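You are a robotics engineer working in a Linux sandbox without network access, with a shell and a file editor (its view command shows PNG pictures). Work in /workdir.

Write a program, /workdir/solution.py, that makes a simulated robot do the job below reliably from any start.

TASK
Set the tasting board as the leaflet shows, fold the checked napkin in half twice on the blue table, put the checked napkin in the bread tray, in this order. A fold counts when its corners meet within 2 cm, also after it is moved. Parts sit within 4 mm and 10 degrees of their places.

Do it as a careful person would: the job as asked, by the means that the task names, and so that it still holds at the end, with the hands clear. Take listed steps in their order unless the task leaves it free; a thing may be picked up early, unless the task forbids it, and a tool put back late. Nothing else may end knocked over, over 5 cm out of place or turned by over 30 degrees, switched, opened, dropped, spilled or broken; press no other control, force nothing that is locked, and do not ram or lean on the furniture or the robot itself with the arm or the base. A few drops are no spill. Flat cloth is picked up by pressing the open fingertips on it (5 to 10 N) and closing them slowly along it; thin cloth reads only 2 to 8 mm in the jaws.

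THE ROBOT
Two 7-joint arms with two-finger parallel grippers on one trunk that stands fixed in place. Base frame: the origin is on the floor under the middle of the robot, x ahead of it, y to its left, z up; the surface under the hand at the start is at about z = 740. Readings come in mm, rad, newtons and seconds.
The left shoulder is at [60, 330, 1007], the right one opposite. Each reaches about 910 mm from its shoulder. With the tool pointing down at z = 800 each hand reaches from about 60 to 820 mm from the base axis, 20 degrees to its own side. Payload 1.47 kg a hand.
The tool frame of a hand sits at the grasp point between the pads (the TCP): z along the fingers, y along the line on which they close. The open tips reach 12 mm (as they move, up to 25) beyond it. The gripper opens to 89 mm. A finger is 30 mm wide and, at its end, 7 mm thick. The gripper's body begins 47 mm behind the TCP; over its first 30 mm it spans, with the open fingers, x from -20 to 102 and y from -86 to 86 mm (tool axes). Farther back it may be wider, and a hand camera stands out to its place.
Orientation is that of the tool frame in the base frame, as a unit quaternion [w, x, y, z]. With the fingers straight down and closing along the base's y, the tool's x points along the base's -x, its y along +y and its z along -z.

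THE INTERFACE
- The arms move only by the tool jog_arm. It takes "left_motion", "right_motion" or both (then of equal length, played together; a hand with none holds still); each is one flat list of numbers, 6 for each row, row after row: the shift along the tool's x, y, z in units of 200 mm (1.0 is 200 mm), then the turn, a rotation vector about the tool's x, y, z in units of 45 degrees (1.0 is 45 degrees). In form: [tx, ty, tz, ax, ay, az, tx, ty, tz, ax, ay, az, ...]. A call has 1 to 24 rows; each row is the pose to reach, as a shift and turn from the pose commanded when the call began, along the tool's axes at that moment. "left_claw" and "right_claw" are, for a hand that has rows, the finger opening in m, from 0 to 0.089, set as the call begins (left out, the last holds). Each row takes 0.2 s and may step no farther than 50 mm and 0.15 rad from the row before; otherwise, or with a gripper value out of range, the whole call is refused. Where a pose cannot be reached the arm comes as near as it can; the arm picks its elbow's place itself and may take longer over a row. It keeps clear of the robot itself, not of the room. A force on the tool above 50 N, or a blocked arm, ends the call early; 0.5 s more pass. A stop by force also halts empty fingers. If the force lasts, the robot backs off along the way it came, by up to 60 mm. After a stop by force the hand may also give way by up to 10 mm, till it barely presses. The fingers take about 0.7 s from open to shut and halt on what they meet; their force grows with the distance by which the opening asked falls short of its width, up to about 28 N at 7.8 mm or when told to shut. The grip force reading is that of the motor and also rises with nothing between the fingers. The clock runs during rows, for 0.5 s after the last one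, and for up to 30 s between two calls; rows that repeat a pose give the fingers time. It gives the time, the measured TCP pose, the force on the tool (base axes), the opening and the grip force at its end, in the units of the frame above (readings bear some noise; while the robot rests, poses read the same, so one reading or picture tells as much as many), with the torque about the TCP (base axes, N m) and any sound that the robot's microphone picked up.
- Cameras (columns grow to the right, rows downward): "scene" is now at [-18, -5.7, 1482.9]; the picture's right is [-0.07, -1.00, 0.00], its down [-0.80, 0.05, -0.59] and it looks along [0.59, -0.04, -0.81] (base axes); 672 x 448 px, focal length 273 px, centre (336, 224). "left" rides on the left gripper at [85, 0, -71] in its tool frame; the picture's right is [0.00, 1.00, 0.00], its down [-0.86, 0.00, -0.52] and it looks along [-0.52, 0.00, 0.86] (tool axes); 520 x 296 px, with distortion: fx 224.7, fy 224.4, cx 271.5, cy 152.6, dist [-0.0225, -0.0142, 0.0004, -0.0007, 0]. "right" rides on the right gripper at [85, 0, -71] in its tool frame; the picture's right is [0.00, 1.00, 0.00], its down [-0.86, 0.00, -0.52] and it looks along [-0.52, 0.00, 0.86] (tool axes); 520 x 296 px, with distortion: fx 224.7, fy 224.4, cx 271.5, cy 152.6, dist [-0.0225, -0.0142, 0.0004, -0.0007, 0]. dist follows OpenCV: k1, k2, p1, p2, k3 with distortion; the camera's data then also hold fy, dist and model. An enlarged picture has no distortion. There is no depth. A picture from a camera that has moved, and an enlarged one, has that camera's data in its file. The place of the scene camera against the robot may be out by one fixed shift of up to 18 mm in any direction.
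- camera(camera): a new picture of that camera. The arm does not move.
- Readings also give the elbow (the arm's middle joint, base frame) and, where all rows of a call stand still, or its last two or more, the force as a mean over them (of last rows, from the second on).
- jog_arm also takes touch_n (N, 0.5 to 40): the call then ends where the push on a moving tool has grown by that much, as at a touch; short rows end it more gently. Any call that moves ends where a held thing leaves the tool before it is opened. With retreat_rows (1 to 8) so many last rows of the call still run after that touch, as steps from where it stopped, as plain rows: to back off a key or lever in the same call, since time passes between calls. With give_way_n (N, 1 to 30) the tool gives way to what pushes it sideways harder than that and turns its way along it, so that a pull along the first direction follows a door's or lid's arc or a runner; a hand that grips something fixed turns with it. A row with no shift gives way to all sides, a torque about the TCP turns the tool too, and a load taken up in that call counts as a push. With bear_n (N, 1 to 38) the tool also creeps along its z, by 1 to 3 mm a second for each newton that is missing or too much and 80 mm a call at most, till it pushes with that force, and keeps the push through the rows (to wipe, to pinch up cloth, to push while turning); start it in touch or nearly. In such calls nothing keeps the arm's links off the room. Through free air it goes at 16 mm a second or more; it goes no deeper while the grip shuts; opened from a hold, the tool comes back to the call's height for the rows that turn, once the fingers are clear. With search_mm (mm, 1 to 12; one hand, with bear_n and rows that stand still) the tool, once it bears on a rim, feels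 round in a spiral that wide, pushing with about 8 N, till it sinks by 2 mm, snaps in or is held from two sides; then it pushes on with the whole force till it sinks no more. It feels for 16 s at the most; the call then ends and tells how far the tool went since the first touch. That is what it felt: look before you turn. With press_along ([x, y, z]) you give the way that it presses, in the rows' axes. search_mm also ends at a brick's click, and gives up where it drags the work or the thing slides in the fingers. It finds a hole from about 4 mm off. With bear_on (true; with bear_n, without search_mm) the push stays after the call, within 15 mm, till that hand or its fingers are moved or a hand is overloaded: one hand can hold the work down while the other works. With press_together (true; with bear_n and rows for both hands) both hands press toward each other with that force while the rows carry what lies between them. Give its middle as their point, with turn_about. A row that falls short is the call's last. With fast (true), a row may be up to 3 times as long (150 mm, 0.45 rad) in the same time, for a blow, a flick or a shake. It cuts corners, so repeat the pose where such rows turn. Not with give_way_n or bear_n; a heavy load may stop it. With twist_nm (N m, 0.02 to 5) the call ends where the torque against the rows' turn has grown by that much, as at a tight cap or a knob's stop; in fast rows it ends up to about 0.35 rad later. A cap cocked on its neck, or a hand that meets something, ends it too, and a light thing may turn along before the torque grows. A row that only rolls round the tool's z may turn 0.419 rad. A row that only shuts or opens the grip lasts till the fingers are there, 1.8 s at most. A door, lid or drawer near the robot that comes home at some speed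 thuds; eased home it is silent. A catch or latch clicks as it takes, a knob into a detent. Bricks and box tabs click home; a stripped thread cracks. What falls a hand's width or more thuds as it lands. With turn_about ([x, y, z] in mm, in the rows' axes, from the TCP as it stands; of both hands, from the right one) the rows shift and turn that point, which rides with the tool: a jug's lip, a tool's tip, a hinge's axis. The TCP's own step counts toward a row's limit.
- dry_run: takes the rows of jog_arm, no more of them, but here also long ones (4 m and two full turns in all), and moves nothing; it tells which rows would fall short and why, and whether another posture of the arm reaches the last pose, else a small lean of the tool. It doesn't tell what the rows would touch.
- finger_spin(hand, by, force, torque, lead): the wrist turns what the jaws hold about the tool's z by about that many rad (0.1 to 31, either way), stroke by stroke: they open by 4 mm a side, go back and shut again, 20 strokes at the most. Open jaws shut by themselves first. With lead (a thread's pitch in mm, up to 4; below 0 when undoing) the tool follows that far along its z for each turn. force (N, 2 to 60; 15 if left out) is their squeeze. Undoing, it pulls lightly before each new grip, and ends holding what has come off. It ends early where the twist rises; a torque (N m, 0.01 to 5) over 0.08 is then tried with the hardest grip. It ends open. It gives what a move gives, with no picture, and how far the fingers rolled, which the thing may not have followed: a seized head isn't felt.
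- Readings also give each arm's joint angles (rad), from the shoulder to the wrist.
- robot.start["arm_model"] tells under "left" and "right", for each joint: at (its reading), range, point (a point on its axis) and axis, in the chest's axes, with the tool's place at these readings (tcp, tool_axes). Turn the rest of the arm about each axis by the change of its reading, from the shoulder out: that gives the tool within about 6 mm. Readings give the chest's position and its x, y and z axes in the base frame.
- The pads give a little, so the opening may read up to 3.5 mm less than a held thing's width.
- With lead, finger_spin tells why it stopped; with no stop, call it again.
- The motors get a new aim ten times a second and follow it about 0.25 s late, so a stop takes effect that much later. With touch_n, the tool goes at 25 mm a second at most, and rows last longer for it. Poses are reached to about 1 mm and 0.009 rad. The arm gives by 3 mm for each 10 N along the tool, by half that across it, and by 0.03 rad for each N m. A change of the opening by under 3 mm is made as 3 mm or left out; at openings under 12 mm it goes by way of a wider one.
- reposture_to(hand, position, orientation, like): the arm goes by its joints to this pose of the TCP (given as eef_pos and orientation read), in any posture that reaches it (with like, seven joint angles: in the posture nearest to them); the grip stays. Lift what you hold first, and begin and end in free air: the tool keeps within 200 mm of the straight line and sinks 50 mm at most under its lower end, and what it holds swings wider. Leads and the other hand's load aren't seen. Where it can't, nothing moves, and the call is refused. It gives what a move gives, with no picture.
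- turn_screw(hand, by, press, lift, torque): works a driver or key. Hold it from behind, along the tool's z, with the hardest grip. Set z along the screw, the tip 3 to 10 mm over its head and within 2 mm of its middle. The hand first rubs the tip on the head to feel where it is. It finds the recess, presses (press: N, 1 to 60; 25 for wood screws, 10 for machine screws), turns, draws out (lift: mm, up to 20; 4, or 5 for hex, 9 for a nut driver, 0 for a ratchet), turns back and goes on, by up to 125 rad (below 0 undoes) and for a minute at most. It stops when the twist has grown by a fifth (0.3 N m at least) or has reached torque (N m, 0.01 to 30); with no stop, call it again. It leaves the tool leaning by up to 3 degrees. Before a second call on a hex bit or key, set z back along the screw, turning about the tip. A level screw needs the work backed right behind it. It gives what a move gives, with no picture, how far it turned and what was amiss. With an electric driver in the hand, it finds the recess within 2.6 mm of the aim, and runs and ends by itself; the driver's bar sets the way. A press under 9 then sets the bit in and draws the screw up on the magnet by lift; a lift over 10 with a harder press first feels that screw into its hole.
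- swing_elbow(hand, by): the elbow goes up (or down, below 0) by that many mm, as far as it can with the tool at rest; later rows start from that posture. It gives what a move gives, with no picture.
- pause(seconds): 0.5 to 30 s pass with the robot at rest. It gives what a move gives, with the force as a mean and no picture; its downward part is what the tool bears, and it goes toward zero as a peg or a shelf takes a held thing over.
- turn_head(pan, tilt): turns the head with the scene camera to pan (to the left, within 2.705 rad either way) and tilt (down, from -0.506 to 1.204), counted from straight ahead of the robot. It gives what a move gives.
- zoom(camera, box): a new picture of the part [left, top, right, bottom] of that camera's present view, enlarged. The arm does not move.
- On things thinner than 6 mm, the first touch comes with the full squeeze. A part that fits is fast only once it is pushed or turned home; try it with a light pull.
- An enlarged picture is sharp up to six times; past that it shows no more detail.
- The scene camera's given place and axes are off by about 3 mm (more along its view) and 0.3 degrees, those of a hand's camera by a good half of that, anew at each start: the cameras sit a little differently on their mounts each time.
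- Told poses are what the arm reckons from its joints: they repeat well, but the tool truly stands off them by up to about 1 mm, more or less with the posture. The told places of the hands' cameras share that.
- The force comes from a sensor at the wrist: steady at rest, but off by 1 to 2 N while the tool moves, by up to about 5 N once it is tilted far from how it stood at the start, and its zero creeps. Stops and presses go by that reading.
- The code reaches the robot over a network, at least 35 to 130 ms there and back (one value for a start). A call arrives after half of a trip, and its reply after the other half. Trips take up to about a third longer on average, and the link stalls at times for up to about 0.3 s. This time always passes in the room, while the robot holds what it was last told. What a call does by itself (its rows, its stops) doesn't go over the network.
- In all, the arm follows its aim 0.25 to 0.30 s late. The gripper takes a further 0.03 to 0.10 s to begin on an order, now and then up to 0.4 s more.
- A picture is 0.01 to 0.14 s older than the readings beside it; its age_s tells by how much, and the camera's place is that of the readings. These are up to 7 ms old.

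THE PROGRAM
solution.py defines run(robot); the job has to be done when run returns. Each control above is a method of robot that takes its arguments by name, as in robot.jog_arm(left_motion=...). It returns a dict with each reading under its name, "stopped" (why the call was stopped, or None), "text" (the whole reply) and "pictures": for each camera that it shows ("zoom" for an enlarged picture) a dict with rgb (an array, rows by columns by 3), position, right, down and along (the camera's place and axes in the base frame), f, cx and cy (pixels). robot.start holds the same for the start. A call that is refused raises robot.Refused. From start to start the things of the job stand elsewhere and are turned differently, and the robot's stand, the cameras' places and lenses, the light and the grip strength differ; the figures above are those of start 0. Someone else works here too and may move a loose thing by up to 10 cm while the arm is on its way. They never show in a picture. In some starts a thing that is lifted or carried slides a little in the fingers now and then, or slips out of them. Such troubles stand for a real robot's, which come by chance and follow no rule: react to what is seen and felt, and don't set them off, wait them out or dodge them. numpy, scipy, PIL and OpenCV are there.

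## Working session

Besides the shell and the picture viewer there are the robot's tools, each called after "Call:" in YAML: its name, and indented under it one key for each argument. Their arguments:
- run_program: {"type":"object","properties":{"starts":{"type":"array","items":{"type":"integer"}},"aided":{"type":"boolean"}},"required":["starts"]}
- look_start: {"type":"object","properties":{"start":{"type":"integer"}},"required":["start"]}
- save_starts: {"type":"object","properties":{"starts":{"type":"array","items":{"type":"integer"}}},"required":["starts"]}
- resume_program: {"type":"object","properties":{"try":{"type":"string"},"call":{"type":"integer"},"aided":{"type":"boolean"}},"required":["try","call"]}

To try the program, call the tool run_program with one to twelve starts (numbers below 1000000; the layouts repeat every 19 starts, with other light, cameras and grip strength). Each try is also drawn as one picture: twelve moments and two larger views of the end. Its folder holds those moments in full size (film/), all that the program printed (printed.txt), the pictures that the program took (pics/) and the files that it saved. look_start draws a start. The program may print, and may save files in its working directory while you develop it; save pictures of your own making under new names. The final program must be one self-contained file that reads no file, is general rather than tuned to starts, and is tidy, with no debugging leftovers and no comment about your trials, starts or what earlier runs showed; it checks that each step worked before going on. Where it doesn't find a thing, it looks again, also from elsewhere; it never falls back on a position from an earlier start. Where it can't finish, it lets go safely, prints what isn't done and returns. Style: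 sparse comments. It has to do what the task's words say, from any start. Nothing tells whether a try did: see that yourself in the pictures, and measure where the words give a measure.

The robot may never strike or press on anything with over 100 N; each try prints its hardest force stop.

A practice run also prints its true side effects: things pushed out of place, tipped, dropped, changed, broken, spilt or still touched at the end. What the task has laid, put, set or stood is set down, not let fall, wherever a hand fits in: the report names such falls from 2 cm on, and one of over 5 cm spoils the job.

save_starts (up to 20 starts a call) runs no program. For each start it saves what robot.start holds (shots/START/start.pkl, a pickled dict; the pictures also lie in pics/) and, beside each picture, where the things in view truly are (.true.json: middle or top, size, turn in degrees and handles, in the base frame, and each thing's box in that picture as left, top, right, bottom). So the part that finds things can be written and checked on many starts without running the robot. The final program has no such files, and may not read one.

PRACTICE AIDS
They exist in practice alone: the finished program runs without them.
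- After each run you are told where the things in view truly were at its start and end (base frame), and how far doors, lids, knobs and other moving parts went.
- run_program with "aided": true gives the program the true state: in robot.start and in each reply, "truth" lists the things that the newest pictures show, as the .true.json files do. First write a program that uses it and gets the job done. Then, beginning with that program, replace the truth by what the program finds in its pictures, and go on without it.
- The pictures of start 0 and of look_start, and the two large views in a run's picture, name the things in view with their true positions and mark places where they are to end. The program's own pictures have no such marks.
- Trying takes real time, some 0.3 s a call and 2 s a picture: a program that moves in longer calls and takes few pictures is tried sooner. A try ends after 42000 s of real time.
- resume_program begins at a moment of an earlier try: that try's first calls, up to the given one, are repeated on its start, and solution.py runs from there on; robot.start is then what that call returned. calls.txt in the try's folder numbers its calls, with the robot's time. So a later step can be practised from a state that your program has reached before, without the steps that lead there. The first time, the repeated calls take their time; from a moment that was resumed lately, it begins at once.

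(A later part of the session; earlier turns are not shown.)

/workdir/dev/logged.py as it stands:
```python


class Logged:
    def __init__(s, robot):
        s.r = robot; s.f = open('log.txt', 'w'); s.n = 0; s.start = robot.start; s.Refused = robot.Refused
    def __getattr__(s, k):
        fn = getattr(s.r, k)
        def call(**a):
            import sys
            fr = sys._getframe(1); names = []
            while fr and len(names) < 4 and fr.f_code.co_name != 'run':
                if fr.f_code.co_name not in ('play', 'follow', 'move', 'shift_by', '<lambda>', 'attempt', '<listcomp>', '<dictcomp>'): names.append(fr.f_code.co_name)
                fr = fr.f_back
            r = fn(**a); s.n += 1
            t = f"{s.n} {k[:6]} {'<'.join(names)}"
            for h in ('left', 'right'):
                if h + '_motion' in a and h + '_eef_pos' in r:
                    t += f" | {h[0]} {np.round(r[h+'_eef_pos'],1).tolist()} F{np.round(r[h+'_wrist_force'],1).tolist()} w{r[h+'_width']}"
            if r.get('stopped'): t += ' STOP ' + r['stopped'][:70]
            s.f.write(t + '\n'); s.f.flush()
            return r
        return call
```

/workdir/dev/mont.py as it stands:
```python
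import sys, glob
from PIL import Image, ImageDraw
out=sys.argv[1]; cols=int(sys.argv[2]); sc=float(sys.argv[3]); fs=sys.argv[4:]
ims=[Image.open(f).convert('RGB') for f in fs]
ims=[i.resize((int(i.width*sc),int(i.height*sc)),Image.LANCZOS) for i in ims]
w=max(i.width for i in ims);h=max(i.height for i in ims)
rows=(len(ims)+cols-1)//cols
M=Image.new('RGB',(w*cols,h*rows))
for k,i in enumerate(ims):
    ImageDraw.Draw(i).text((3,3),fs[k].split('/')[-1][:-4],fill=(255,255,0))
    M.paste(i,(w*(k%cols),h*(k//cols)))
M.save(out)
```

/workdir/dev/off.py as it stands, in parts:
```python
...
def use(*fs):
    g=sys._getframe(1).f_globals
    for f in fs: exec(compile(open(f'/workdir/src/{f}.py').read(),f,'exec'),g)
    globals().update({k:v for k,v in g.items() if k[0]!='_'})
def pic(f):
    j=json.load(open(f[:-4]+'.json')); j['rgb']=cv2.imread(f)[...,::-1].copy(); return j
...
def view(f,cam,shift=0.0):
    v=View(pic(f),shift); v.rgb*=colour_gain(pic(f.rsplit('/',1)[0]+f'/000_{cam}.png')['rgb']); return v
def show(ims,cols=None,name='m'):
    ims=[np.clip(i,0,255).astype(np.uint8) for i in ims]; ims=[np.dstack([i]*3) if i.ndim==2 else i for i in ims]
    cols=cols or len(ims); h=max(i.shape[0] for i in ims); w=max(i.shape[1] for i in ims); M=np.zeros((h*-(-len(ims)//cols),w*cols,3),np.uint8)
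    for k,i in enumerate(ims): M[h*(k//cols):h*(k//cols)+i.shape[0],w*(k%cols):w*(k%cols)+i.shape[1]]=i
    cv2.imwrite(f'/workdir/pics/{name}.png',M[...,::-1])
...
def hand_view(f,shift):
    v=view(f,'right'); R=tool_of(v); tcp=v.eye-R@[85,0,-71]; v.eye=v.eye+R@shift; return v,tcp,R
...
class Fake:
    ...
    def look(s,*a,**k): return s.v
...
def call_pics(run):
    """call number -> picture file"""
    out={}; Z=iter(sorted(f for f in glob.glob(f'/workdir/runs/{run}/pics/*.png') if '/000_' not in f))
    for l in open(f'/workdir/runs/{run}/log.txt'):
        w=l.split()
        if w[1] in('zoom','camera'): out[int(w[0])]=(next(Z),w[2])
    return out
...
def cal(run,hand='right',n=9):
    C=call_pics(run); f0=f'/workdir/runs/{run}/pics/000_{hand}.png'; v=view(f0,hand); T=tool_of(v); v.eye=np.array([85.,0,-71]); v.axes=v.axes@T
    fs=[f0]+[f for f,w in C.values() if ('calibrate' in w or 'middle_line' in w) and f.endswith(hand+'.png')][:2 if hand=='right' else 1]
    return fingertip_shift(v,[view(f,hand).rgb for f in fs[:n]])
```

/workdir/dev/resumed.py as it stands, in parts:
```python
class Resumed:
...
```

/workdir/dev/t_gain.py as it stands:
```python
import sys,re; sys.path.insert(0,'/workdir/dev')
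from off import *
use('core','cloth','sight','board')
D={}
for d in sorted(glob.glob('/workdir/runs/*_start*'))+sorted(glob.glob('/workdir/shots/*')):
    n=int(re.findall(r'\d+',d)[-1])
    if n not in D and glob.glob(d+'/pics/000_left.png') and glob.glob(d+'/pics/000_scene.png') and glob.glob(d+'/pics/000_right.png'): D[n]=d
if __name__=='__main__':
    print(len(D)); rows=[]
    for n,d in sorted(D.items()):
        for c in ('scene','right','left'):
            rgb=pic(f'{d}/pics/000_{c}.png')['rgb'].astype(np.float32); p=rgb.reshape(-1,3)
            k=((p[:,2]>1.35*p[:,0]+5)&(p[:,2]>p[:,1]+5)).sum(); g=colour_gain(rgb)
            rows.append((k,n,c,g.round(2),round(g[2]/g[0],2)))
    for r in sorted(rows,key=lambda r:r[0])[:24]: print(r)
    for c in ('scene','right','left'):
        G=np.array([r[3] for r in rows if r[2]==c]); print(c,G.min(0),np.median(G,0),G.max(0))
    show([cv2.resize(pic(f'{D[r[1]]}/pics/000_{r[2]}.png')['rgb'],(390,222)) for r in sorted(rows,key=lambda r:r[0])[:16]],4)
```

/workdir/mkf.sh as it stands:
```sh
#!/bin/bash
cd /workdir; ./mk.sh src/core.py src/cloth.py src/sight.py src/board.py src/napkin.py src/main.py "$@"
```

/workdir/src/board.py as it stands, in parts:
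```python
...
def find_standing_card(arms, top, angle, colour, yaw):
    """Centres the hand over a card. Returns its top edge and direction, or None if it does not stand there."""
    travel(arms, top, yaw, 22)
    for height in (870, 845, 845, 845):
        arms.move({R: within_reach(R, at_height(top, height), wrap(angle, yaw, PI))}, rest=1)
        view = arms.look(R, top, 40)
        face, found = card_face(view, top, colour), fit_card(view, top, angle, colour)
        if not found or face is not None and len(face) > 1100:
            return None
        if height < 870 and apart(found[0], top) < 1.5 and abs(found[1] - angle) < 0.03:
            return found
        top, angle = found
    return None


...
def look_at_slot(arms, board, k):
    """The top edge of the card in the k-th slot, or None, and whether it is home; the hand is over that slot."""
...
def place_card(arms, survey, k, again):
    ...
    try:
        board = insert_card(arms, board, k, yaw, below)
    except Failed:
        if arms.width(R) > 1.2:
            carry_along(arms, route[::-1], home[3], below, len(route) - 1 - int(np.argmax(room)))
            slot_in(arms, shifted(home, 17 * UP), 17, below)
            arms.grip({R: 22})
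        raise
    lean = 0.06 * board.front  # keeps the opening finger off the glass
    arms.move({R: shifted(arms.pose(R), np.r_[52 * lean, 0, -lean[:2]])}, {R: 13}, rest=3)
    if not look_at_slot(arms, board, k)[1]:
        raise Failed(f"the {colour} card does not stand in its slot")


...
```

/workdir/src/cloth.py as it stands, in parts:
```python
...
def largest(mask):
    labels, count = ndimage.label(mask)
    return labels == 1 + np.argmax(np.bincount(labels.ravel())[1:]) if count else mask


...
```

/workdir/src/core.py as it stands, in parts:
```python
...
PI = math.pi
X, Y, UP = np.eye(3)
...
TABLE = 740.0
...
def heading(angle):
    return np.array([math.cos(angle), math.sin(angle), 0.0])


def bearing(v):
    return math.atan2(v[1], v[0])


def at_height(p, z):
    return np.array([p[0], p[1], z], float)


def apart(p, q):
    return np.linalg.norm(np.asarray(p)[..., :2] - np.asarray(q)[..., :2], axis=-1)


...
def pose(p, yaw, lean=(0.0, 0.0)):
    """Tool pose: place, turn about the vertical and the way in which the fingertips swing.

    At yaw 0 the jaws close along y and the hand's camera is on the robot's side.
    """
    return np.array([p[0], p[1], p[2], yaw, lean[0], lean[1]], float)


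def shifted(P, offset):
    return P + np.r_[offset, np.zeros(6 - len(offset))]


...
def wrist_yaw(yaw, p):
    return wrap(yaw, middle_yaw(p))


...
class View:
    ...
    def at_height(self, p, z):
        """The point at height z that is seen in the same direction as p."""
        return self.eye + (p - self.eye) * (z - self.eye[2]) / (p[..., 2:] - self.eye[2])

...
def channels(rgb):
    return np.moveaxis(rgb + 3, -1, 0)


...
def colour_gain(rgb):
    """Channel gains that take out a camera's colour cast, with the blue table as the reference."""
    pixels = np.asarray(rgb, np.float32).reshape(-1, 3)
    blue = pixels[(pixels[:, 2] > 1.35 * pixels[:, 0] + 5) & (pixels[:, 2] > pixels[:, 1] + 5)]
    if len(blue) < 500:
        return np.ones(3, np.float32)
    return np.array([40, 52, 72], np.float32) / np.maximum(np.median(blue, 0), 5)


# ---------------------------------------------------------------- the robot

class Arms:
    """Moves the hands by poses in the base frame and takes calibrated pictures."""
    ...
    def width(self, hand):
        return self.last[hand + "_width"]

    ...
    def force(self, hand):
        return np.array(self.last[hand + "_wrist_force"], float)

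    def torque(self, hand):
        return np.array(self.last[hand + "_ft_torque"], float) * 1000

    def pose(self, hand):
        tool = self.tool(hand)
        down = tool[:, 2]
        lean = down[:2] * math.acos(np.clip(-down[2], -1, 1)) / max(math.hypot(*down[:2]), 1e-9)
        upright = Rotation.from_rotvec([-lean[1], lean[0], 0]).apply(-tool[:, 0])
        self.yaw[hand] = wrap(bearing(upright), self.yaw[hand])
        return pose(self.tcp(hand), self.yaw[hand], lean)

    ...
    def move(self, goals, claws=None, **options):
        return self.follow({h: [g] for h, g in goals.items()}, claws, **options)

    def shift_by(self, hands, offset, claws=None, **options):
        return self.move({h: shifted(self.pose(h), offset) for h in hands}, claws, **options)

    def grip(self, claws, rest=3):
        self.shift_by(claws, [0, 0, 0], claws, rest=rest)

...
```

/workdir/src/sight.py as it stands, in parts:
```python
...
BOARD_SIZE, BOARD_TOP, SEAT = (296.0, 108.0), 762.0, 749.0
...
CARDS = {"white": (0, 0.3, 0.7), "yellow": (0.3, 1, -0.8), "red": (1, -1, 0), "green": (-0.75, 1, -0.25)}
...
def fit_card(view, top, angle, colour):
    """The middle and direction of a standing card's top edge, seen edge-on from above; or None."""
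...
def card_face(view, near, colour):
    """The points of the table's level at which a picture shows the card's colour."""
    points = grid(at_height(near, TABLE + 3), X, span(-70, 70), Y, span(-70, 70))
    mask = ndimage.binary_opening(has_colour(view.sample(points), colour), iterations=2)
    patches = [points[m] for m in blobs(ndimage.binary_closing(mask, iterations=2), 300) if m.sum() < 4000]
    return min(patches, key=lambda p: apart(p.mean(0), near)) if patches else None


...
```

View /workdir/pics/m.png

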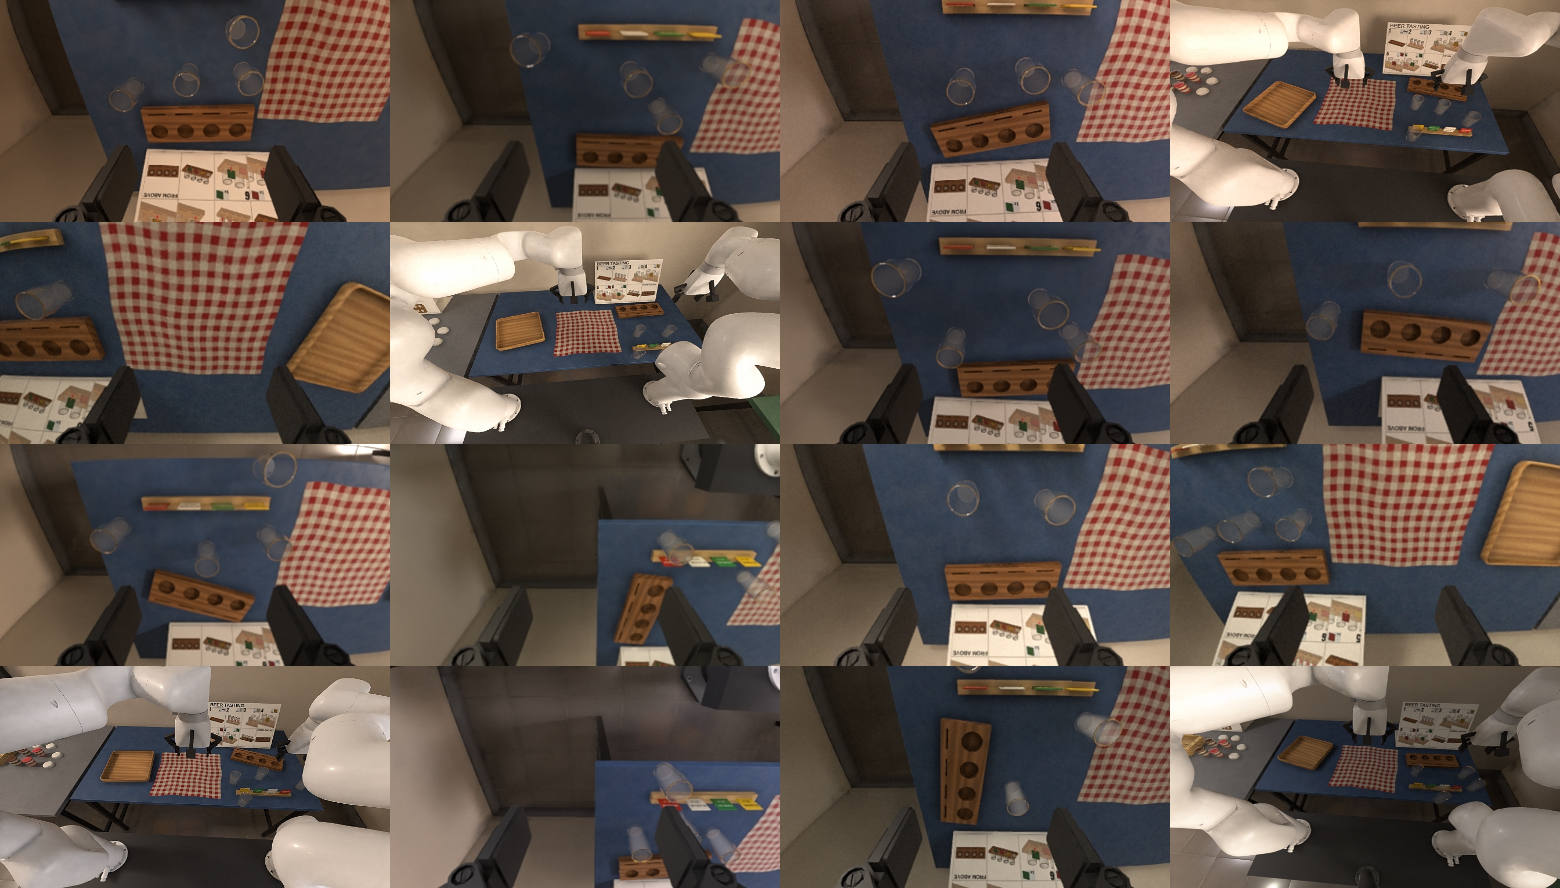

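```bash
cd /workdir && cat > /tmp/a.py <<'E'
import sys; sys.path.insert(0,'/workdir/dev')
from t_gain import *
def new_gain(rgb):
    smooth = cv2.GaussianBlur(np.asarray(rgb, np.float32), (0, 0), 1.5)
    blueness = np.log((smooth[..., 2] + 20) / (smooth[..., 0] + 20))
    m = blueness > np.percentile(blueness, 97) - 0.12
    return np.array([40, 52, 72], np.float32) / np.median(smooth[m], 0), m
out={}; ims=[]
for n,d in sorted(D.items()):
    for c in ('scene','right','left'):
        rgb=pic(f'{d}/pics/000_{c}.png')['rgb'].astype(np.float32)
        g0=colour_gain(rgb); g1,m=new_gain(rgb)
        x=rgb*g1; r,g,b=channels(x); red=ndimage.binary_opening((r>2.3*g)&(g<1.3*b)&(r>40)) if c!='scene' else (r>1.9*g)&(g<1.3*b)&(r>40)
        nap=ndimage.binary_erosion(largest(ndimage.binary_closing(red,np.ones((25,25) if c!='scene' else (9,9)))),iterations=3)
        if nap.sum()<300: continue
        w=nap&(g>np.percentile(g[nap],85)); W=np.median(rgb[w],0)
        out.setdefault(c,[]).append([n,m.mean(),*np.log(W*g0/(W*g0)[1])[[0,2]],*np.log(W*g1/(W*g1)[1])[[0,2]],(W*g0)[1],(W*g1)[1]])
        ims.append((np.abs(np.log(g0/g1)).max(),n,c,g0.round(2),g1.round(2),np.where(m[...,None]&(np.indices(m.shape).sum(0)%8==0)[...,None],255,x)))
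np.set_printoptions(suppress=True,linewidth=160)
for c,o in out.items():
    o=np.array(o); print(c,len(o)); print(np.percentile(o[:,1:],[0,10,50,90,100],axis=0).round(2))
ims.sort(key=lambda t:-t[0])
for t in ims[:12]: print(t[:5])
show([cv2.resize(t[5],(390,222),interpolation=cv2.INTER_AREA) for t in ims[:12]],4)
E
python3 /tmp/a.py
```

```text
scene 76
[[  0.07   0.06  -0.11   0.05  -0.11 114.76 120.04]
 [  0.08   0.07  -0.1    0.07  -0.09 124.95 125.31]
 [  0.11   0.1   -0.08   0.09  -0.08 131.3  129.76]
 [  0.14   0.12  -0.06   0.11  -0.06 140.69 137.61]
 [  0.16   0.15  -0.03   0.16  -0.04 146.82 146.41]]
right 68
[[  0.22   0.02  -0.26   0.01  -0.09 116.42 116.84]
 [  0.25   0.03  -0.09   0.03  -0.08 122.44 122.77]
 [  0.29   0.06  -0.07   0.05  -0.06 137.85 136.99]
 [  0.31   0.08  -0.05   0.07  -0.05 154.13 153.36]
 [  0.34   0.24  -0.04   0.11  -0.04 174.72 167.32]]
left 76
[[  0.23   0.04  -0.11   0.03  -0.1  118.86 118.65]
 [  0.26   0.05  -0.1    0.04  -0.09 123.03 122.75]
 [  0.31   0.07  -0.08   0.06  -0.08 129.07 129.11]
 [  0.34   0.1   -0.06   0.08  -0.06 136.64 135.08]
 [  0.43   0.12  -0.05   0.12  -0.05 151.48 152.51]]
(np.float32(0.28054717), 119, 'right', array([1., 1., 1.], dtype=float32), array([0.99, 1.15, 1.32], dtype=float32))
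(np.float32(0.22273394), 134, 'right', array([1., 1., 1.], dtype=float32), array([0.8 , 0.98, 1.19], dtype=float32))
(np.float32(0.14962338), 11, 'scene', array([0.75, 0.81, 0.9 ], dtype=float32), array([0.8 , 0.91, 1.05], dtype=float32))
(np.float32(0.14363359), 16, 'left', array([1.05, 1.11, 1.24], dtype=float32), array([0.91, 1.02, 1.18], dtype=float32))
(np.float32(0.13146149), 133, 'right', array([0.91, 1.04, 1.11], dtype=float32), array([0.8 , 0.96, 1.08], dtype=float32))
(np.float32(0.12812054), 903, 'scene', array([0.82, 0.9 , 1.  ], dtype=float32), array([0.82, 0.97, 1.14], dtype=float32))
(np.float32(0.06131597), 117, 'right', array([1.03, 1.13, 1.22], dtype=float32), array([0.96, 1.1 , 1.21], dtype=float32))
(np.float32(0.051215526), 910, 'right', array([0.82, 0.9 , 0.99], dtype=float32), array([0.78, 0.87, 0.98], dtype=float32))
(np.float32(0.05114496), 121, 'right', array([1.08, 1.21, 1.29], dtype=float32), array([1.03, 1.17, 1.28], dtype=float32))
(np.float32(0.051099654), 5, 'left', array([1.05, 1.08, 1.12], dtype=float32), array([1.  , 1.06, 1.09], dtype=float32))
(np.float32(0.050265633), 110, 'scene', array([1.05, 1.04, 1.03], dtype=float32), array([1.  , 1.  , 0.99], dtype=float32))
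(np.float32(0.050263025), 134, 'left', array([0.82, 0.85, 0.97], dtype=float32), array([0.78, 0.85, 0.98], dtype=float32))
```

View /workdir/pics/m.png

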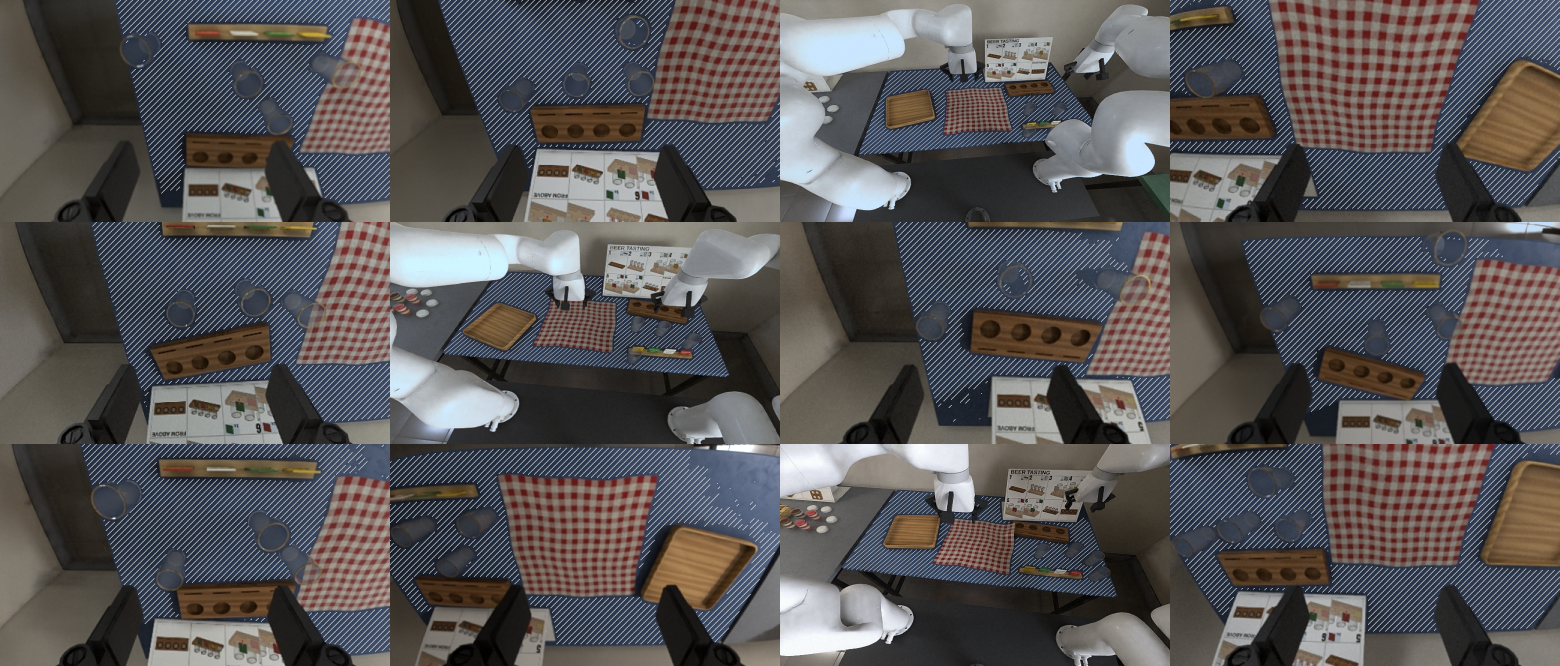

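```bash
cd /workdir && python3 - <<'E'
p='src/core.py'; s=open(p).read()
a=s.index('    pixels = np.asarray(rgb, np.float32).reshape(-1, 3)'); b=s.index('\n\n# ---------------------------------------------------------------- the robot')
s=s[:a]+'''    smooth = cv2.GaussianBlur(np.asarray(rgb, np.float32), (0, 0), 1.5)
    blueness = np.log((smooth[..., 2] + 20) / (smooth[..., 0] + 20))
    table = np.median(smooth[blueness > np.percentile(blueness, 97) - 0.12], 0)
    return np.array([40, 52, 72], np.float32) / np.maximum(table, 5)
'''+s[b:]
open(p,'w').write(s)
E
cat > dev/t_stand.py <<'E'
import sys,os; sys.path.insert(0,'/workdir/dev')
from off import *
use('core','cloth','sight','board')
from multiprocessing import Pool
def one(run):
    C=call_pics(run); sh=cal(run)[0]; out=[]
    for k,(f,w) in C.items():
        if 'find_standing' not in w: continue
        v,tcp,T=hand_view(f,sh); top=np.array([tcp[0],tcp[1],795.])
        face=card_face(v,top,'white')
        if face is not None and len(face)>700: out.append((run,k,len(face),(face.mean(0)-top)[:2].round().tolist(),bool(fit_card(v,top,bearing(-T[:,0]),'white')),v.rgb))
    return out
if __name__=='__main__':
    runs=[os.path.basename(d) for p in('103','106','112','114','121','122') for d in sorted(glob.glob(f'/workdir/runs/{p}_*')) if os.path.exists(d+'/log.txt')]
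    res=sum(Pool(4).map(one,runs),[])
    for r in res: print(r[:5])
    if res: show([cv2.resize(r[5],(312,178)) for r in res[:25]],5)
E
nproc; time python3 dev/t_stand.py
```

```text
2
('103_start104', 168, 2042, [21.0, -12.0], False)
('103_start104', 197, 1963, [24.0, -15.0], False)
('103_start104', 283, 2028, [25.0, -11.0], False)
('103_start104', 366, 1986, [24.0, -15.0], False)
('121_start126', 179, 2065, [25.0, -23.0], False)
('121_start126', 306, 2027, [25.0, -17.0], False)
('121_start126', 387, 2075, [22.0, -19.0], False)
('121_start136', 139, 861, [-2.0, 50.0], True)
('122_start125', 168, 2129, [29.0, -18.0], False)
('122_start127', 139, 771, [-2.0, 48.0], True)
real	0m9.650s
user	0m17.411s
sys	0m0.919s
```

View /workdir/pics/m.png

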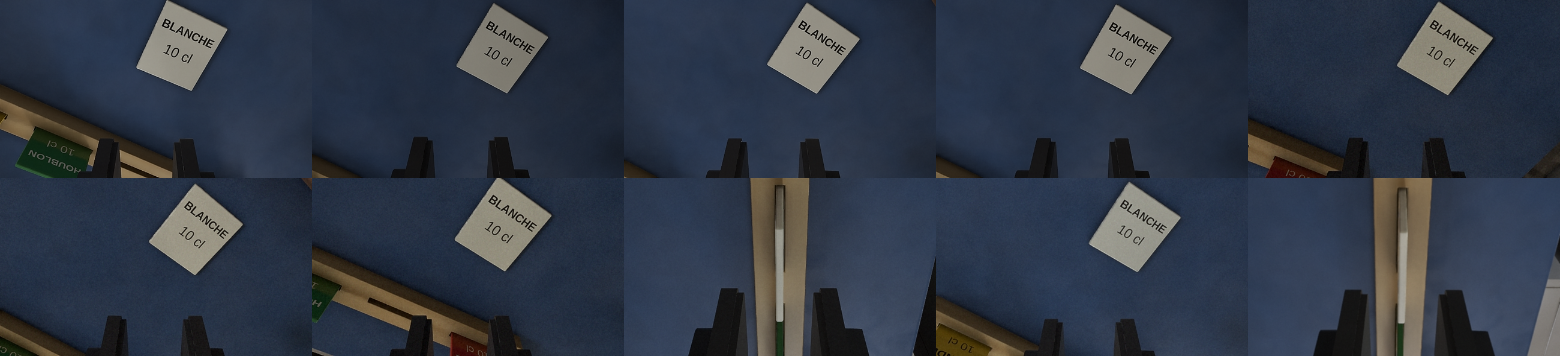

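```bash
cd /workdir && python3 - <<'E'
p='dev/t_stand.py'; s=open(p).read()
s=s.replace("""        face=card_face(v,top,'white')
        if face is not None and len(face)>700: out.append((run,k,len(face),(face.mean(0)-top)[:2].round().tolist(),bool(fit_card(v,top,bearing(-T[:,0]),'white')),v.rgb))
""","""        for c in CARDS:
            f=fit_card(v,top,bearing(-T[:,0]),c)
            if not f or apart(f[0],top)>8: continue
            face=card_face(v,top,c)
            if face is not None and len(face)>760: out.append((run,k,len(face),(face.mean(0)-top)[:2].round().tolist(),(c,round(tcp[2])),v.rgb))
""").replace("    for r in res: print","    res.sort(key=lambda r:-r[2]); res=res[:15]\n    for r in res: print")
open(p,'w').write(s)
E
python3 dev/t_stand.py; cat mkc.sh; cat dev/resumed.py dev/m_card.py dev/common.py
```

```text
('121_start136', 139, 861, [-2.0, 50.0], ('white', 844))
('122_start127', 139, 771, [-2.0, 48.0], ('white', 844))
#!/bin/bash
cd /workdir; ./mk.sh src/core.py src/cloth.py src/sight.py src/board.py src/napkin.py dev/logged.py dev/common.py ${1:-dev/m_cloth.py}


class Resumed:
    def __init__(s, robot):
        s.r = robot; pics = {c: robot.camera(camera=c)['pictures'][c] for c in ('scene', 'left', 'right')}
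        s.start = dict(robot.pause(seconds=0.5), pictures=pics)
    def __getattr__(s, k): return getattr(s.r, k)
def variant(n):
    import os
    k=0
    while True:
        try: os.close(os.open(f'/tmp/variant_{k}',os.O_CREAT|os.O_EXCL)); return k%n
        except FileExistsError: k+=1


_ff=fit_flat_card
def fit_flat_card(v,f,c):
    r=_ff(v,f,c); print('face',f.mean(0)[:2].round(),len(f),r and round(math.degrees(r[1]))); return r
def resumed_arms(robot):
    arms=Arms(Logged(Resumed(robot)))
    arms.yaw[R]=wrist_yaw(arms.pose(R)[3],arms.tcp(R))
    rise(arms); arms.move({R:pose([470,-420,1030],PI)},{R:89},rest=3)
    for c in ('scene',R): arms.gain[c]=colour_gain(robot.camera(camera=c)['pictures'][c]['rgb'])
    arms.calibrate_hand(R); return arms
def run(robot):
    arms=resumed_arms(robot)
    arms.park([R],{R:1.5*PI}); t=truth(robot,'beer tasting board')
    board=Board(at_height(t['centre'],BOARD_TOP),math.radians(t['yaw']))
    seen=Survey(arms,board); arms.calibrate_scene(seen.view,seen.board.wells+seen.board.slots,board.wells+board.slots)
    k=int(open('/tmp/card_k').read())
    try: attempt(arms, lambda failures: place_card(arms, Survey(arms,board), k, failures), 2); arms.park([R]); print('DONE')
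    except Failed as e: print('FAILED',e)


def variant(n):
    import os
    k=0
    while True:
        try: os.close(os.open(f'/tmp/variant_{k}',os.O_CREAT|os.O_EXCL)); return k%n
        except FileExistsError: k+=1
def truth(robot,name):
    for t in robot.camera(camera='scene')['truth']:
        if t['name']==name: return t
def corners(robot): return np.array(truth(robot,'checked napkin')['own_corners'],float)
def report(robot,tag,d,c):
    C=corners(robot); m=C.mean(0); I=lambda v:np.round(v).astype(int).tolist()
    print(tag,'d',I((C-m)@d),'c',I((C-m)@c),'z',I(C[:,2]-741),'SPREAD',round(max(np.linalg.norm(p-q) for p in C for q in C))); return C
def local(robot,tag,S,d,c):
    C=corners(robot)-S; print(tag,[[int(round(p@d+180)),int(round(p@c+90)),int(p[2])] for p in C]); return C
def tips(p,yaw,lean=(0,0),opening=0):
    P=pose(p,yaw,lean); return shifted(P,-axes(P)[:,2]*tip_reach(opening))
class Resumed:
    def __init__(s, robot):
        s.r = robot; pics = {c: robot.camera(camera=c)['pictures'][c] for c in ('scene', 'left', 'right')}
        s.start = dict(robot.pause(seconds=0.5), pictures=pics)
    def __getattr__(s, k): return getattr(s.r, k)
```

View /workdir/pics/m.png

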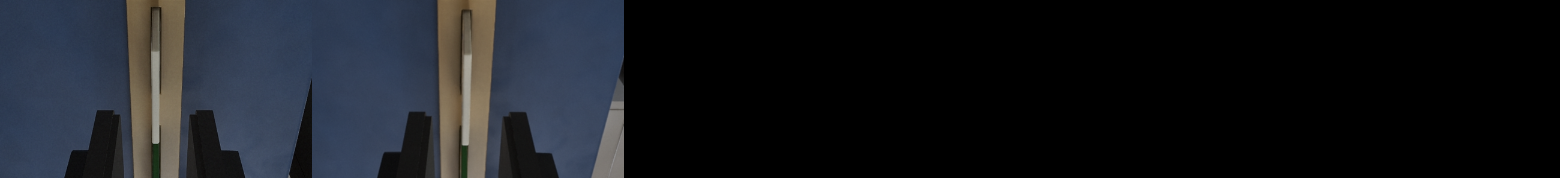

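```bash
cd /workdir && cat > dev/m_rel.py <<'E'


def run(robot):
    arms=Arms(Logged(Resumed(robot)))
    arms.yaw[R]=wrist_yaw(arms.pose(R)[3],arms.tcp(R)); arms.asked[R]=0
    front=heading(math.radians(-87)-PI/2); P0=arms.pose(R)
    def say(t): print(t,(arms.pose(R)-P0).round(3).tolist(),arms.force(R),arms.torque(R).round(),arms.width(R))
    say('start')
    lean=0.06*front
    arms.move({R: shifted(P0, np.r_[55 * lean+1.5*UP, 0, -lean[:2]])},rest=1); say('leaned')
    arms.grip({R:13}); say('open'); arms.look(R)
    for a in (0.03,0.0,-0.03):
        lean=a*front
        print(arms.move({R: shifted(P0, np.r_[55 * lean, 0, -lean[:2]])},rest=2,touch_n=5)); say(a); arms.look(R)
    arms.shift_by([R],80*UP)
E
./mkc.sh dev/m_rel.py
```

```text
(no output)
```

Call:
resume_program:
  try: "122_start125"
  call: 315

```text
start 125: the program ran to its end; ended at 425 s after 14 calls; force stops 0; side effects: none; picture: runs/124_start125/film.png
truly, at the start (base frame, mm): beer tasting board middle [638.0, -420.0, 751.0], turned -88.0 degrees; tasting glass middle [423.0, -342.0, 784.0], turned 39.0 degrees; wheat beer card middle [320.0, -458.0, 770.0], turned -90.0 degrees; tasting glass middle [270.0, -293.0, 784.0], turned 65.0 degrees; pale beer card middle [320.0, -326.0, 770.0], turned -90.0 degrees; tasting glass middle [250.0, -419.0, 784.0], turned -108.0 degrees; amber beer card middle [320.0, -524.0, 770.0], turned -90.0 degrees; tasting glass middle [407.0, -505.0, 784.0], turned 98.0 degrees; hoppy beer card middle [320.0, -392.0, 770.0], turned -90.0 degrees; checked napkin middle [496.0, -57.0, 740.0], its own corners [[314.0, 133.0, 741.0], [309.0, -230.0, 741.0], [669.0, -241.0, 741.0], [673.0, 122.0, 741.0]], 100% lying open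; blue table top [595.0, -80.0, 740.0], turned -90.0 degrees; bread tray top [525.0, 330.0, 745.0], turned -78.0 degrees
truly, at the end (base frame, mm): beer tasting board middle [638.0, -420.0, 751.0], turned -87.0 degrees; tasting glass middle [650.0, -311.0, 793.0], turned 40.0 degrees; wheat beer card middle [591.0, -314.0, 774.0], turned 92.0 degrees; tasting glass middle [653.0, -382.0, 793.0], turned 26.0 degrees; pale beer card middle [596.0, -386.0, 774.0], turned -87.0 degrees; tasting glass middle [655.0, -455.0, 793.0], turned -105.0 degrees; amber beer card middle [320.0, -524.0, 770.0], turned -90.0 degrees; tasting glass middle [658.0, -526.0, 793.0], turned 97.0 degrees; hoppy beer card middle [320.0, -392.0, 770.0], turned -90.0 degrees; checked napkin middle [496.0, -57.0, 740.0], its own corners [[314.0, 133.0, 741.0], [309.0, -230.0, 741.0], [669.0, -241.0, 741.0], [673.0, 122.0, 741.0]], 100% lying open; blue table top [595.0, -80.0, 740.0], turned -90.0 degrees; bread tray top [525.0, 330.0, 745.0], turned -78.0 degrees; leaflet middle [833.0, -358.0, 873.0], turned -91.0 degrees; domed lid middle [480.0, 785.0, 748.0], turned -90.0 degrees; domed lid middle [570.0, 785.0, 748.0], turned -90.0 degrees; bread tray middle [525.0, 330.0, 755.0], turned -78.0 degrees
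start [0.0, 0.0, 0.0, 0.0, 0.0, 0.0] [ 0.4 -0.3  3.2] [40. 30. 20.] 2.8
leaned [-3.7, 0.1, 0.2, 0.0, 0.054, 0.004] [ 0.4 -0.3  2.4] [-10.  20.  10.] 2.8
open [-3.8, 0.1, -0.6, 0.0, 0.054, 0.004] [0.3 0.1 0.1] [-20.  50.  10.] 12.9
None
0.03 [-1.9, -0.2, 0.4, 0.0, 0.03, -0.004] [0.2 0.1 0. ] [-30.  20.  10.] 12.9
None
0.0 [-0.2, -0.3, -0.4, -0.001, 0.006, 0.0] [ 0.  -0.1  0. ] [ 10. -10.  10.] 12.9
None
-0.03 [1.8, 0.0, 1.7, -0.001, -0.03, 0.006] [-1.3 -0.3  3.1] [  10. -100.    0.] 12.4
```

```bash
cd /workdir && ls runs/124_start125/pics/*.png; python3 dev/mont.py pics/m.png 3 1.0 $(ls runs/124_start125/pics/*right.png | tail -5)
```

```text
runs/124_start125/pics/358_scene.png
runs/124_start125/pics/359_left.png
runs/124_start125/pics/360_right.png
runs/124_start125/pics/364_right.png
runs/124_start125/pics/366_right.png
runs/124_start125/pics/368_right.png
runs/124_start125/pics/370_right.png
```

View /workdir/pics/m.png

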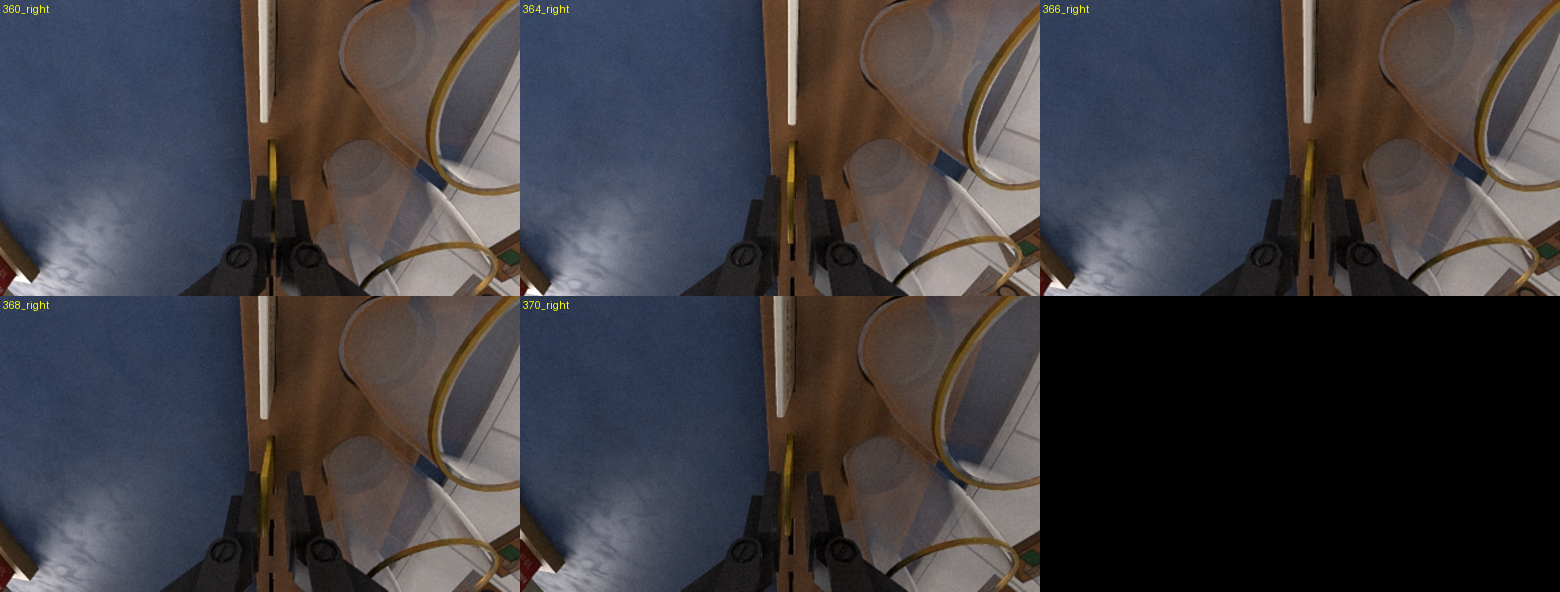

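```bash
cd /workdir && python3 - <<'E'
p='src/board.py'; s=open(p).read()
old=s[s.index("    lean = 0.06 * board.front"):s.index("    if not look_at_slot(arms, board, k)[1]:")]
s=s.replace(old,'''    lean = 0.08 * board.front  # keeps the opening finger off the glass
    arms.move({R: shifted(arms.pose(R), np.r_[(arms.tcp(R)[2] - SEAT - 6) * lean + 2 * UP, 0, -lean[:2]])}, rest=1)
    arms.grip({R: 13})
''')
s=s.replace('''        face, found = card_face(view, top, colour), fit_card(view, top, angle, colour)
        if not found or face is not None and len(face) > 1100:
            return None
''','''        found = fit_card(view, top, angle, colour)
        if not found or shows_face(view, found[0], colour):
            return None
''')
open(p,'w').write(s)
p='src/sight.py'; s=open(p).read()
s=s.replace('''def fit_flat_card(''','''def shows_face(view, top, colour):
    """Whether what looks like a card's top edge is part of a broad face."""
    behind = view.at_height(top, TABLE + 3)
    face = card_face(view, behind, colour)
    if face is None or apart(face, behind).min() > 5:
        return False
    return min(cv2.minAreaRect(face[:, :2].astype(np.float32))[1]) > 22


def fit_flat_card(''')
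open(p,'w').write(s)
p='dev/t_stand.py'; s=open(p).read()
s=s.replace("""            face=card_face(v,top,c)
            if face is not None and len(face)>760: out.append((run,k,len(face),""","""            face=card_face(v,v.at_height(f[0],743),c)
            if face is not None: out.append((run,k,round(min(cv2.minAreaRect(face[:,:2].astype(np.float32))[1])),""").replace("apart(f[0],top)>8","apart(f[0],top)>20")
open(p,'w').write(s)
E
python3 dev/t_stand.py | head -8; ls runs/121_start130; cat runs/121_start130/*.json 2>/dev/null | head -c 600
```

```text
('122_start127', 139, 28, [-2.0, 62.0], ('white', 844))
('114_start123', 135, 27, [-1.0, 60.0], ('white', 844))
('121_start136', 139, 27, [-2.0, 57.0], ('white', 844))
('112_start117', 136, 17, [-5.0, 56.0], ('white', 844))
('114_start123', 164, 16, [-6.0, 57.0], ('white', 844))
('121_start136', 137, 16, [2.0, 50.0], ('white', 870))
('103_start107', 136, 15, [-5.0, 55.0], ('white', 844))
('106_start107', 154, 15, [-5.0, 54.0], ('white', 844))
calls.txt
film
film.png
log.txt
pics
printed.txt
solution.py
```

```bash
cd /workdir && python3 - <<'E'
p='src/board.py'; s=open(p).read()
s=s.replace("if not found or shows_face(view, found[0], colour):","if not found or height == 870 and shows_face(view, found[0], colour):")
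open(p,'w').write(s)
p='src/sight.py'; s=open(p).read()
s=s.replace('''    if face is None or apart(face, behind).min() > 5:
        return False
    return min(cv2.minAreaRect(face[:, :2].astype(np.float32))[1]) > 22
''','''    return face is not None and len(face) > 1100 and apart(face, behind).min() < 5
''')
open(p,'w').write(s)
p='dev/t_stand.py'; s=open(p).read()
s=s.replace("if face is not None: out.append((run,k,round(min(cv2.minAreaRect(face[:,:2].astype(np.float32))[1])),","if face is not None and tcp[2]>860: out.append((run,k,len(face),")
open(p,'w').write(s)
E
python3 dev/t_stand.py | head -5; cat dev/m_all.py; cat runs/114_*/printed.txt | grep -i spread; cat runs/11[6-9]_*/printed.txt runs/120_*/printed.txt | cut -c1-150; cat dev/m_tow2.py dev/m_cloth.py
```

```text
('122_start127', 137, 696, [-2.0, 51.0], ('white', 869))
('114_start123', 133, 664, [-1.0, 52.0], ('white', 868))
('121_start136', 137, 641, [2.0, 50.0], ('white', 870))
('114_start123', 162, 599, [0.0, 51.0], ('white', 870))
('112_start117', 134, 552, [-1.0, 49.0], ('white', 870))


def spread(robot,tag,a):
    C=corners(robot)[[1,2,0,3]]; d=heading(a); c=np.cross(d,UP); I=lambda v:np.round(v).astype(int).tolist(); D=C[:3]-C[3]
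    print(tag,f"{I(D@d)}{I(D@c)}".replace(' ',''),'=',round(max(np.linalg.norm(p-q) for p in C for q in C)),end=' ')
_pt=put_in_tray
def put_in_tray(arms,a):
    spread(arms.robot,'FOLD',a); _pt(arms,a); spread(arms.robot,'TRAY',find_napkin(arms,2).frame(-PI/2)[1])
_run=run
def run(robot): _run(Logged(robot))
{}
FOLD [11,9,10][-1,-5,-5] = 12 2.4 P [12,3,11][-2,-7,-5] = 12 
2.4 RIM [12,2,11][-2,-7,-6] = 13 IN [11,0,14][0,-7,-4] = 15 TRAY [10,-1,13][0,-7,-4] = 15 {'pinches': 3, 'lift': ([0, 50, 100, 140], [15, 60, 90, 50])
FOLD [11,9,10][-1,-5,-5] = 12 9.5 2.7 2.7 P [10,-1,9][-4,-3,-8] = 12 
2.7 RIM [7,-5,9][-4,-1,-10] = 17 IN [2,-10,5][1,5,-3] = 18 TRAY [2,-11,7][3,2,-1] = 19 {'off': 45, 'bite': 35}
FOLD [11,9,10][-1,-5,-5] = 12 3.2 P [12,9,11][-2,-5,-5] = 12 
2.7 RIM [11,7,11][-1,-4,-6] = 12 IN [5,0,7][2,0,-3] = 9 TRAY [4,-1,7][1,-1,-4] = 10 {'off': 45, 'bite': 35}
FOLD [12,7,11][-2,-8,-5] = 13 2.8 P [13,6,13][-1,-5,-5] = 14 
2.8 RIM [12,5,11][-2,-4,-7] = 13 IN [8,-1,10][8,6,0] = 13 TRAY [8,-1,10][6,5,-1] = 14 {'off': 45, 'bite': 35}
FOLD [13,10,12][0,-7,-6] = 14 3.3 P [15,11,14][-2,-7,-5] = 15 
3.0 RIM [13,9,11][-5,-10,-7] = 15 IN [10,3,12][0,-5,0] = 12 TRAY [10,2,12][-2,-6,-3] = 12 


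def offs(robot,tag,a):
    C=corners(robot)[[1,2,0,3]]; d=heading(a); c=np.cross(d,UP); I=lambda v:np.round(v).astype(int).tolist(); D=C[:3]-C[3]
    print(tag,f"{I(D@d)}{I(D@c)}".replace(' ',''),'=',round(max(np.linalg.norm(p-q) for p in C for q in C)),end=' ')
def run(robot):
    global BITE,OFF_MIDDLE
    V=eval(open('/tmp/variants').read()); v=V[variant(len(V))]; print(v)
    BITE=v.get('bite',BITE); OFF_MIDDLE=v.get('off',OFF_MIDDLE)
    robot=Logged(Resumed(robot)); arms=Arms(robot)
    t=truth(robot,'bread tray'); arms.shift['scene']=at_height(np.array(t.get('top') or t['centre'])-Tray(arms.look('scene')).centre,0)
    arms.move({L:pose([400,250,900],1.5*PI)},{L:89},rest=2); arms.calibrate_hand(L); arms.park([L],{L:1.5*PI})
    tray=Tray(arms.look('scene')); middle,angle,size=find_napkin(arms,2,PI/4).frame(PI/4); offs(robot,'FOLD',angle)
    spot = middle - heading(angle) * size[0] / 2 + heading(angle - PI / 2) * OFF_MIDDLE
    for n in range(v.get('pinches',1)):
        if n: arms.move({L:shifted(base,8*UP-10*inward)}); let_go(arms,[L])
        base, inward = pinch_fold(arms, L, spot, heading(angle), angle + 1.5 * PI); print(arms.width(L),end=' ')
        if 2.7<arms.width(L)<6: break
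    A=lambda: angle+arms.pose(L)[3]-base[3]
    offs(robot,'P',A()); print()
    route = tow(base, bearing(inward) + PI, tray)
    rim = max(1, int(np.argmax([tray.distance(P[:3]) < 75 for P in route])))
    if 'lift' in v:
        for P in route[rim:]:
            if tray.distance(P[:3])<0: P[2]=base[2]+np.interp(apart(P,route[-1]),*v['lift'])
    arms.follow({L: route[:rim]}, step=20); print(arms.width(L),end=' '); offs(robot,'RIM',A())
    arms.follow({L: route[rim - 1:]}, step=v.get('step',8)); arms.look(L); offs(robot,'IN',A())
    let_go(arms,[L]); arms.look(L); arms.park([L],{L:1.5*PI}); offs(robot,'TRAY',find_napkin(arms,2).frame(-PI/2)[1])


def spread(robot,tag,a):
    C=corners(robot)[[1,2,0,3]]; d=heading(a); c=np.cross(d,UP); I=lambda v:np.round(v).astype(int).tolist(); D=C[:3]-C[3]
    print(tag,f"{I(D@d)}{I(D@c)}".replace(' ',''),'=',round(max(np.linalg.norm(p-q) for p in C for q in C)),end=' ')
_ch=check_hold
def check_hold(arms,hands):
    print(*[arms.width(h) for h in hands],end=' ')
    if list(hands)==[L]: arms.look(L); spread(arms.robot,'',arms.pose(L)[3]+PI/2)
    _ch(arms,hands)
def run(robot):
    robot=Logged(robot); arms=Arms(robot)
    try:
        arms.park(yaws={L: PI / 2, R: 1.5 * PI})
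        t=truth(robot,'bread tray'); arms.shift['scene']=at_height(np.array(t.get('top') or t['centre'])-Tray(arms.look('scene')).centre,0)
        strip=attempt(arms, lambda _: first_fold(arms)); print(strip.middle[:2],end=' ')
        a=attempt(arms, lambda _: second_fold(arms, strip), 3); spread(robot,'FOLD',a); print()
        put_in_tray(arms,a); tray=Tray(arms.look('scene')); n=find_napkin(arms,2); m,b,s=n.frame(-PI/2); spread(robot,'TRAY',b)
        print('turn',round(math.degrees(wrap(b-bearing(tray.way),0,PI/2))),'out',round(tray.distance(n.points).max()),(m-tray.centre)[:2].round())
    except (Failed,robot.Refused) as e: print('FAILED',e)
```

```bash
cd /workdir && ./mkf.sh dev/logged.py dev/m_log.py
```

```text
(no output)
```

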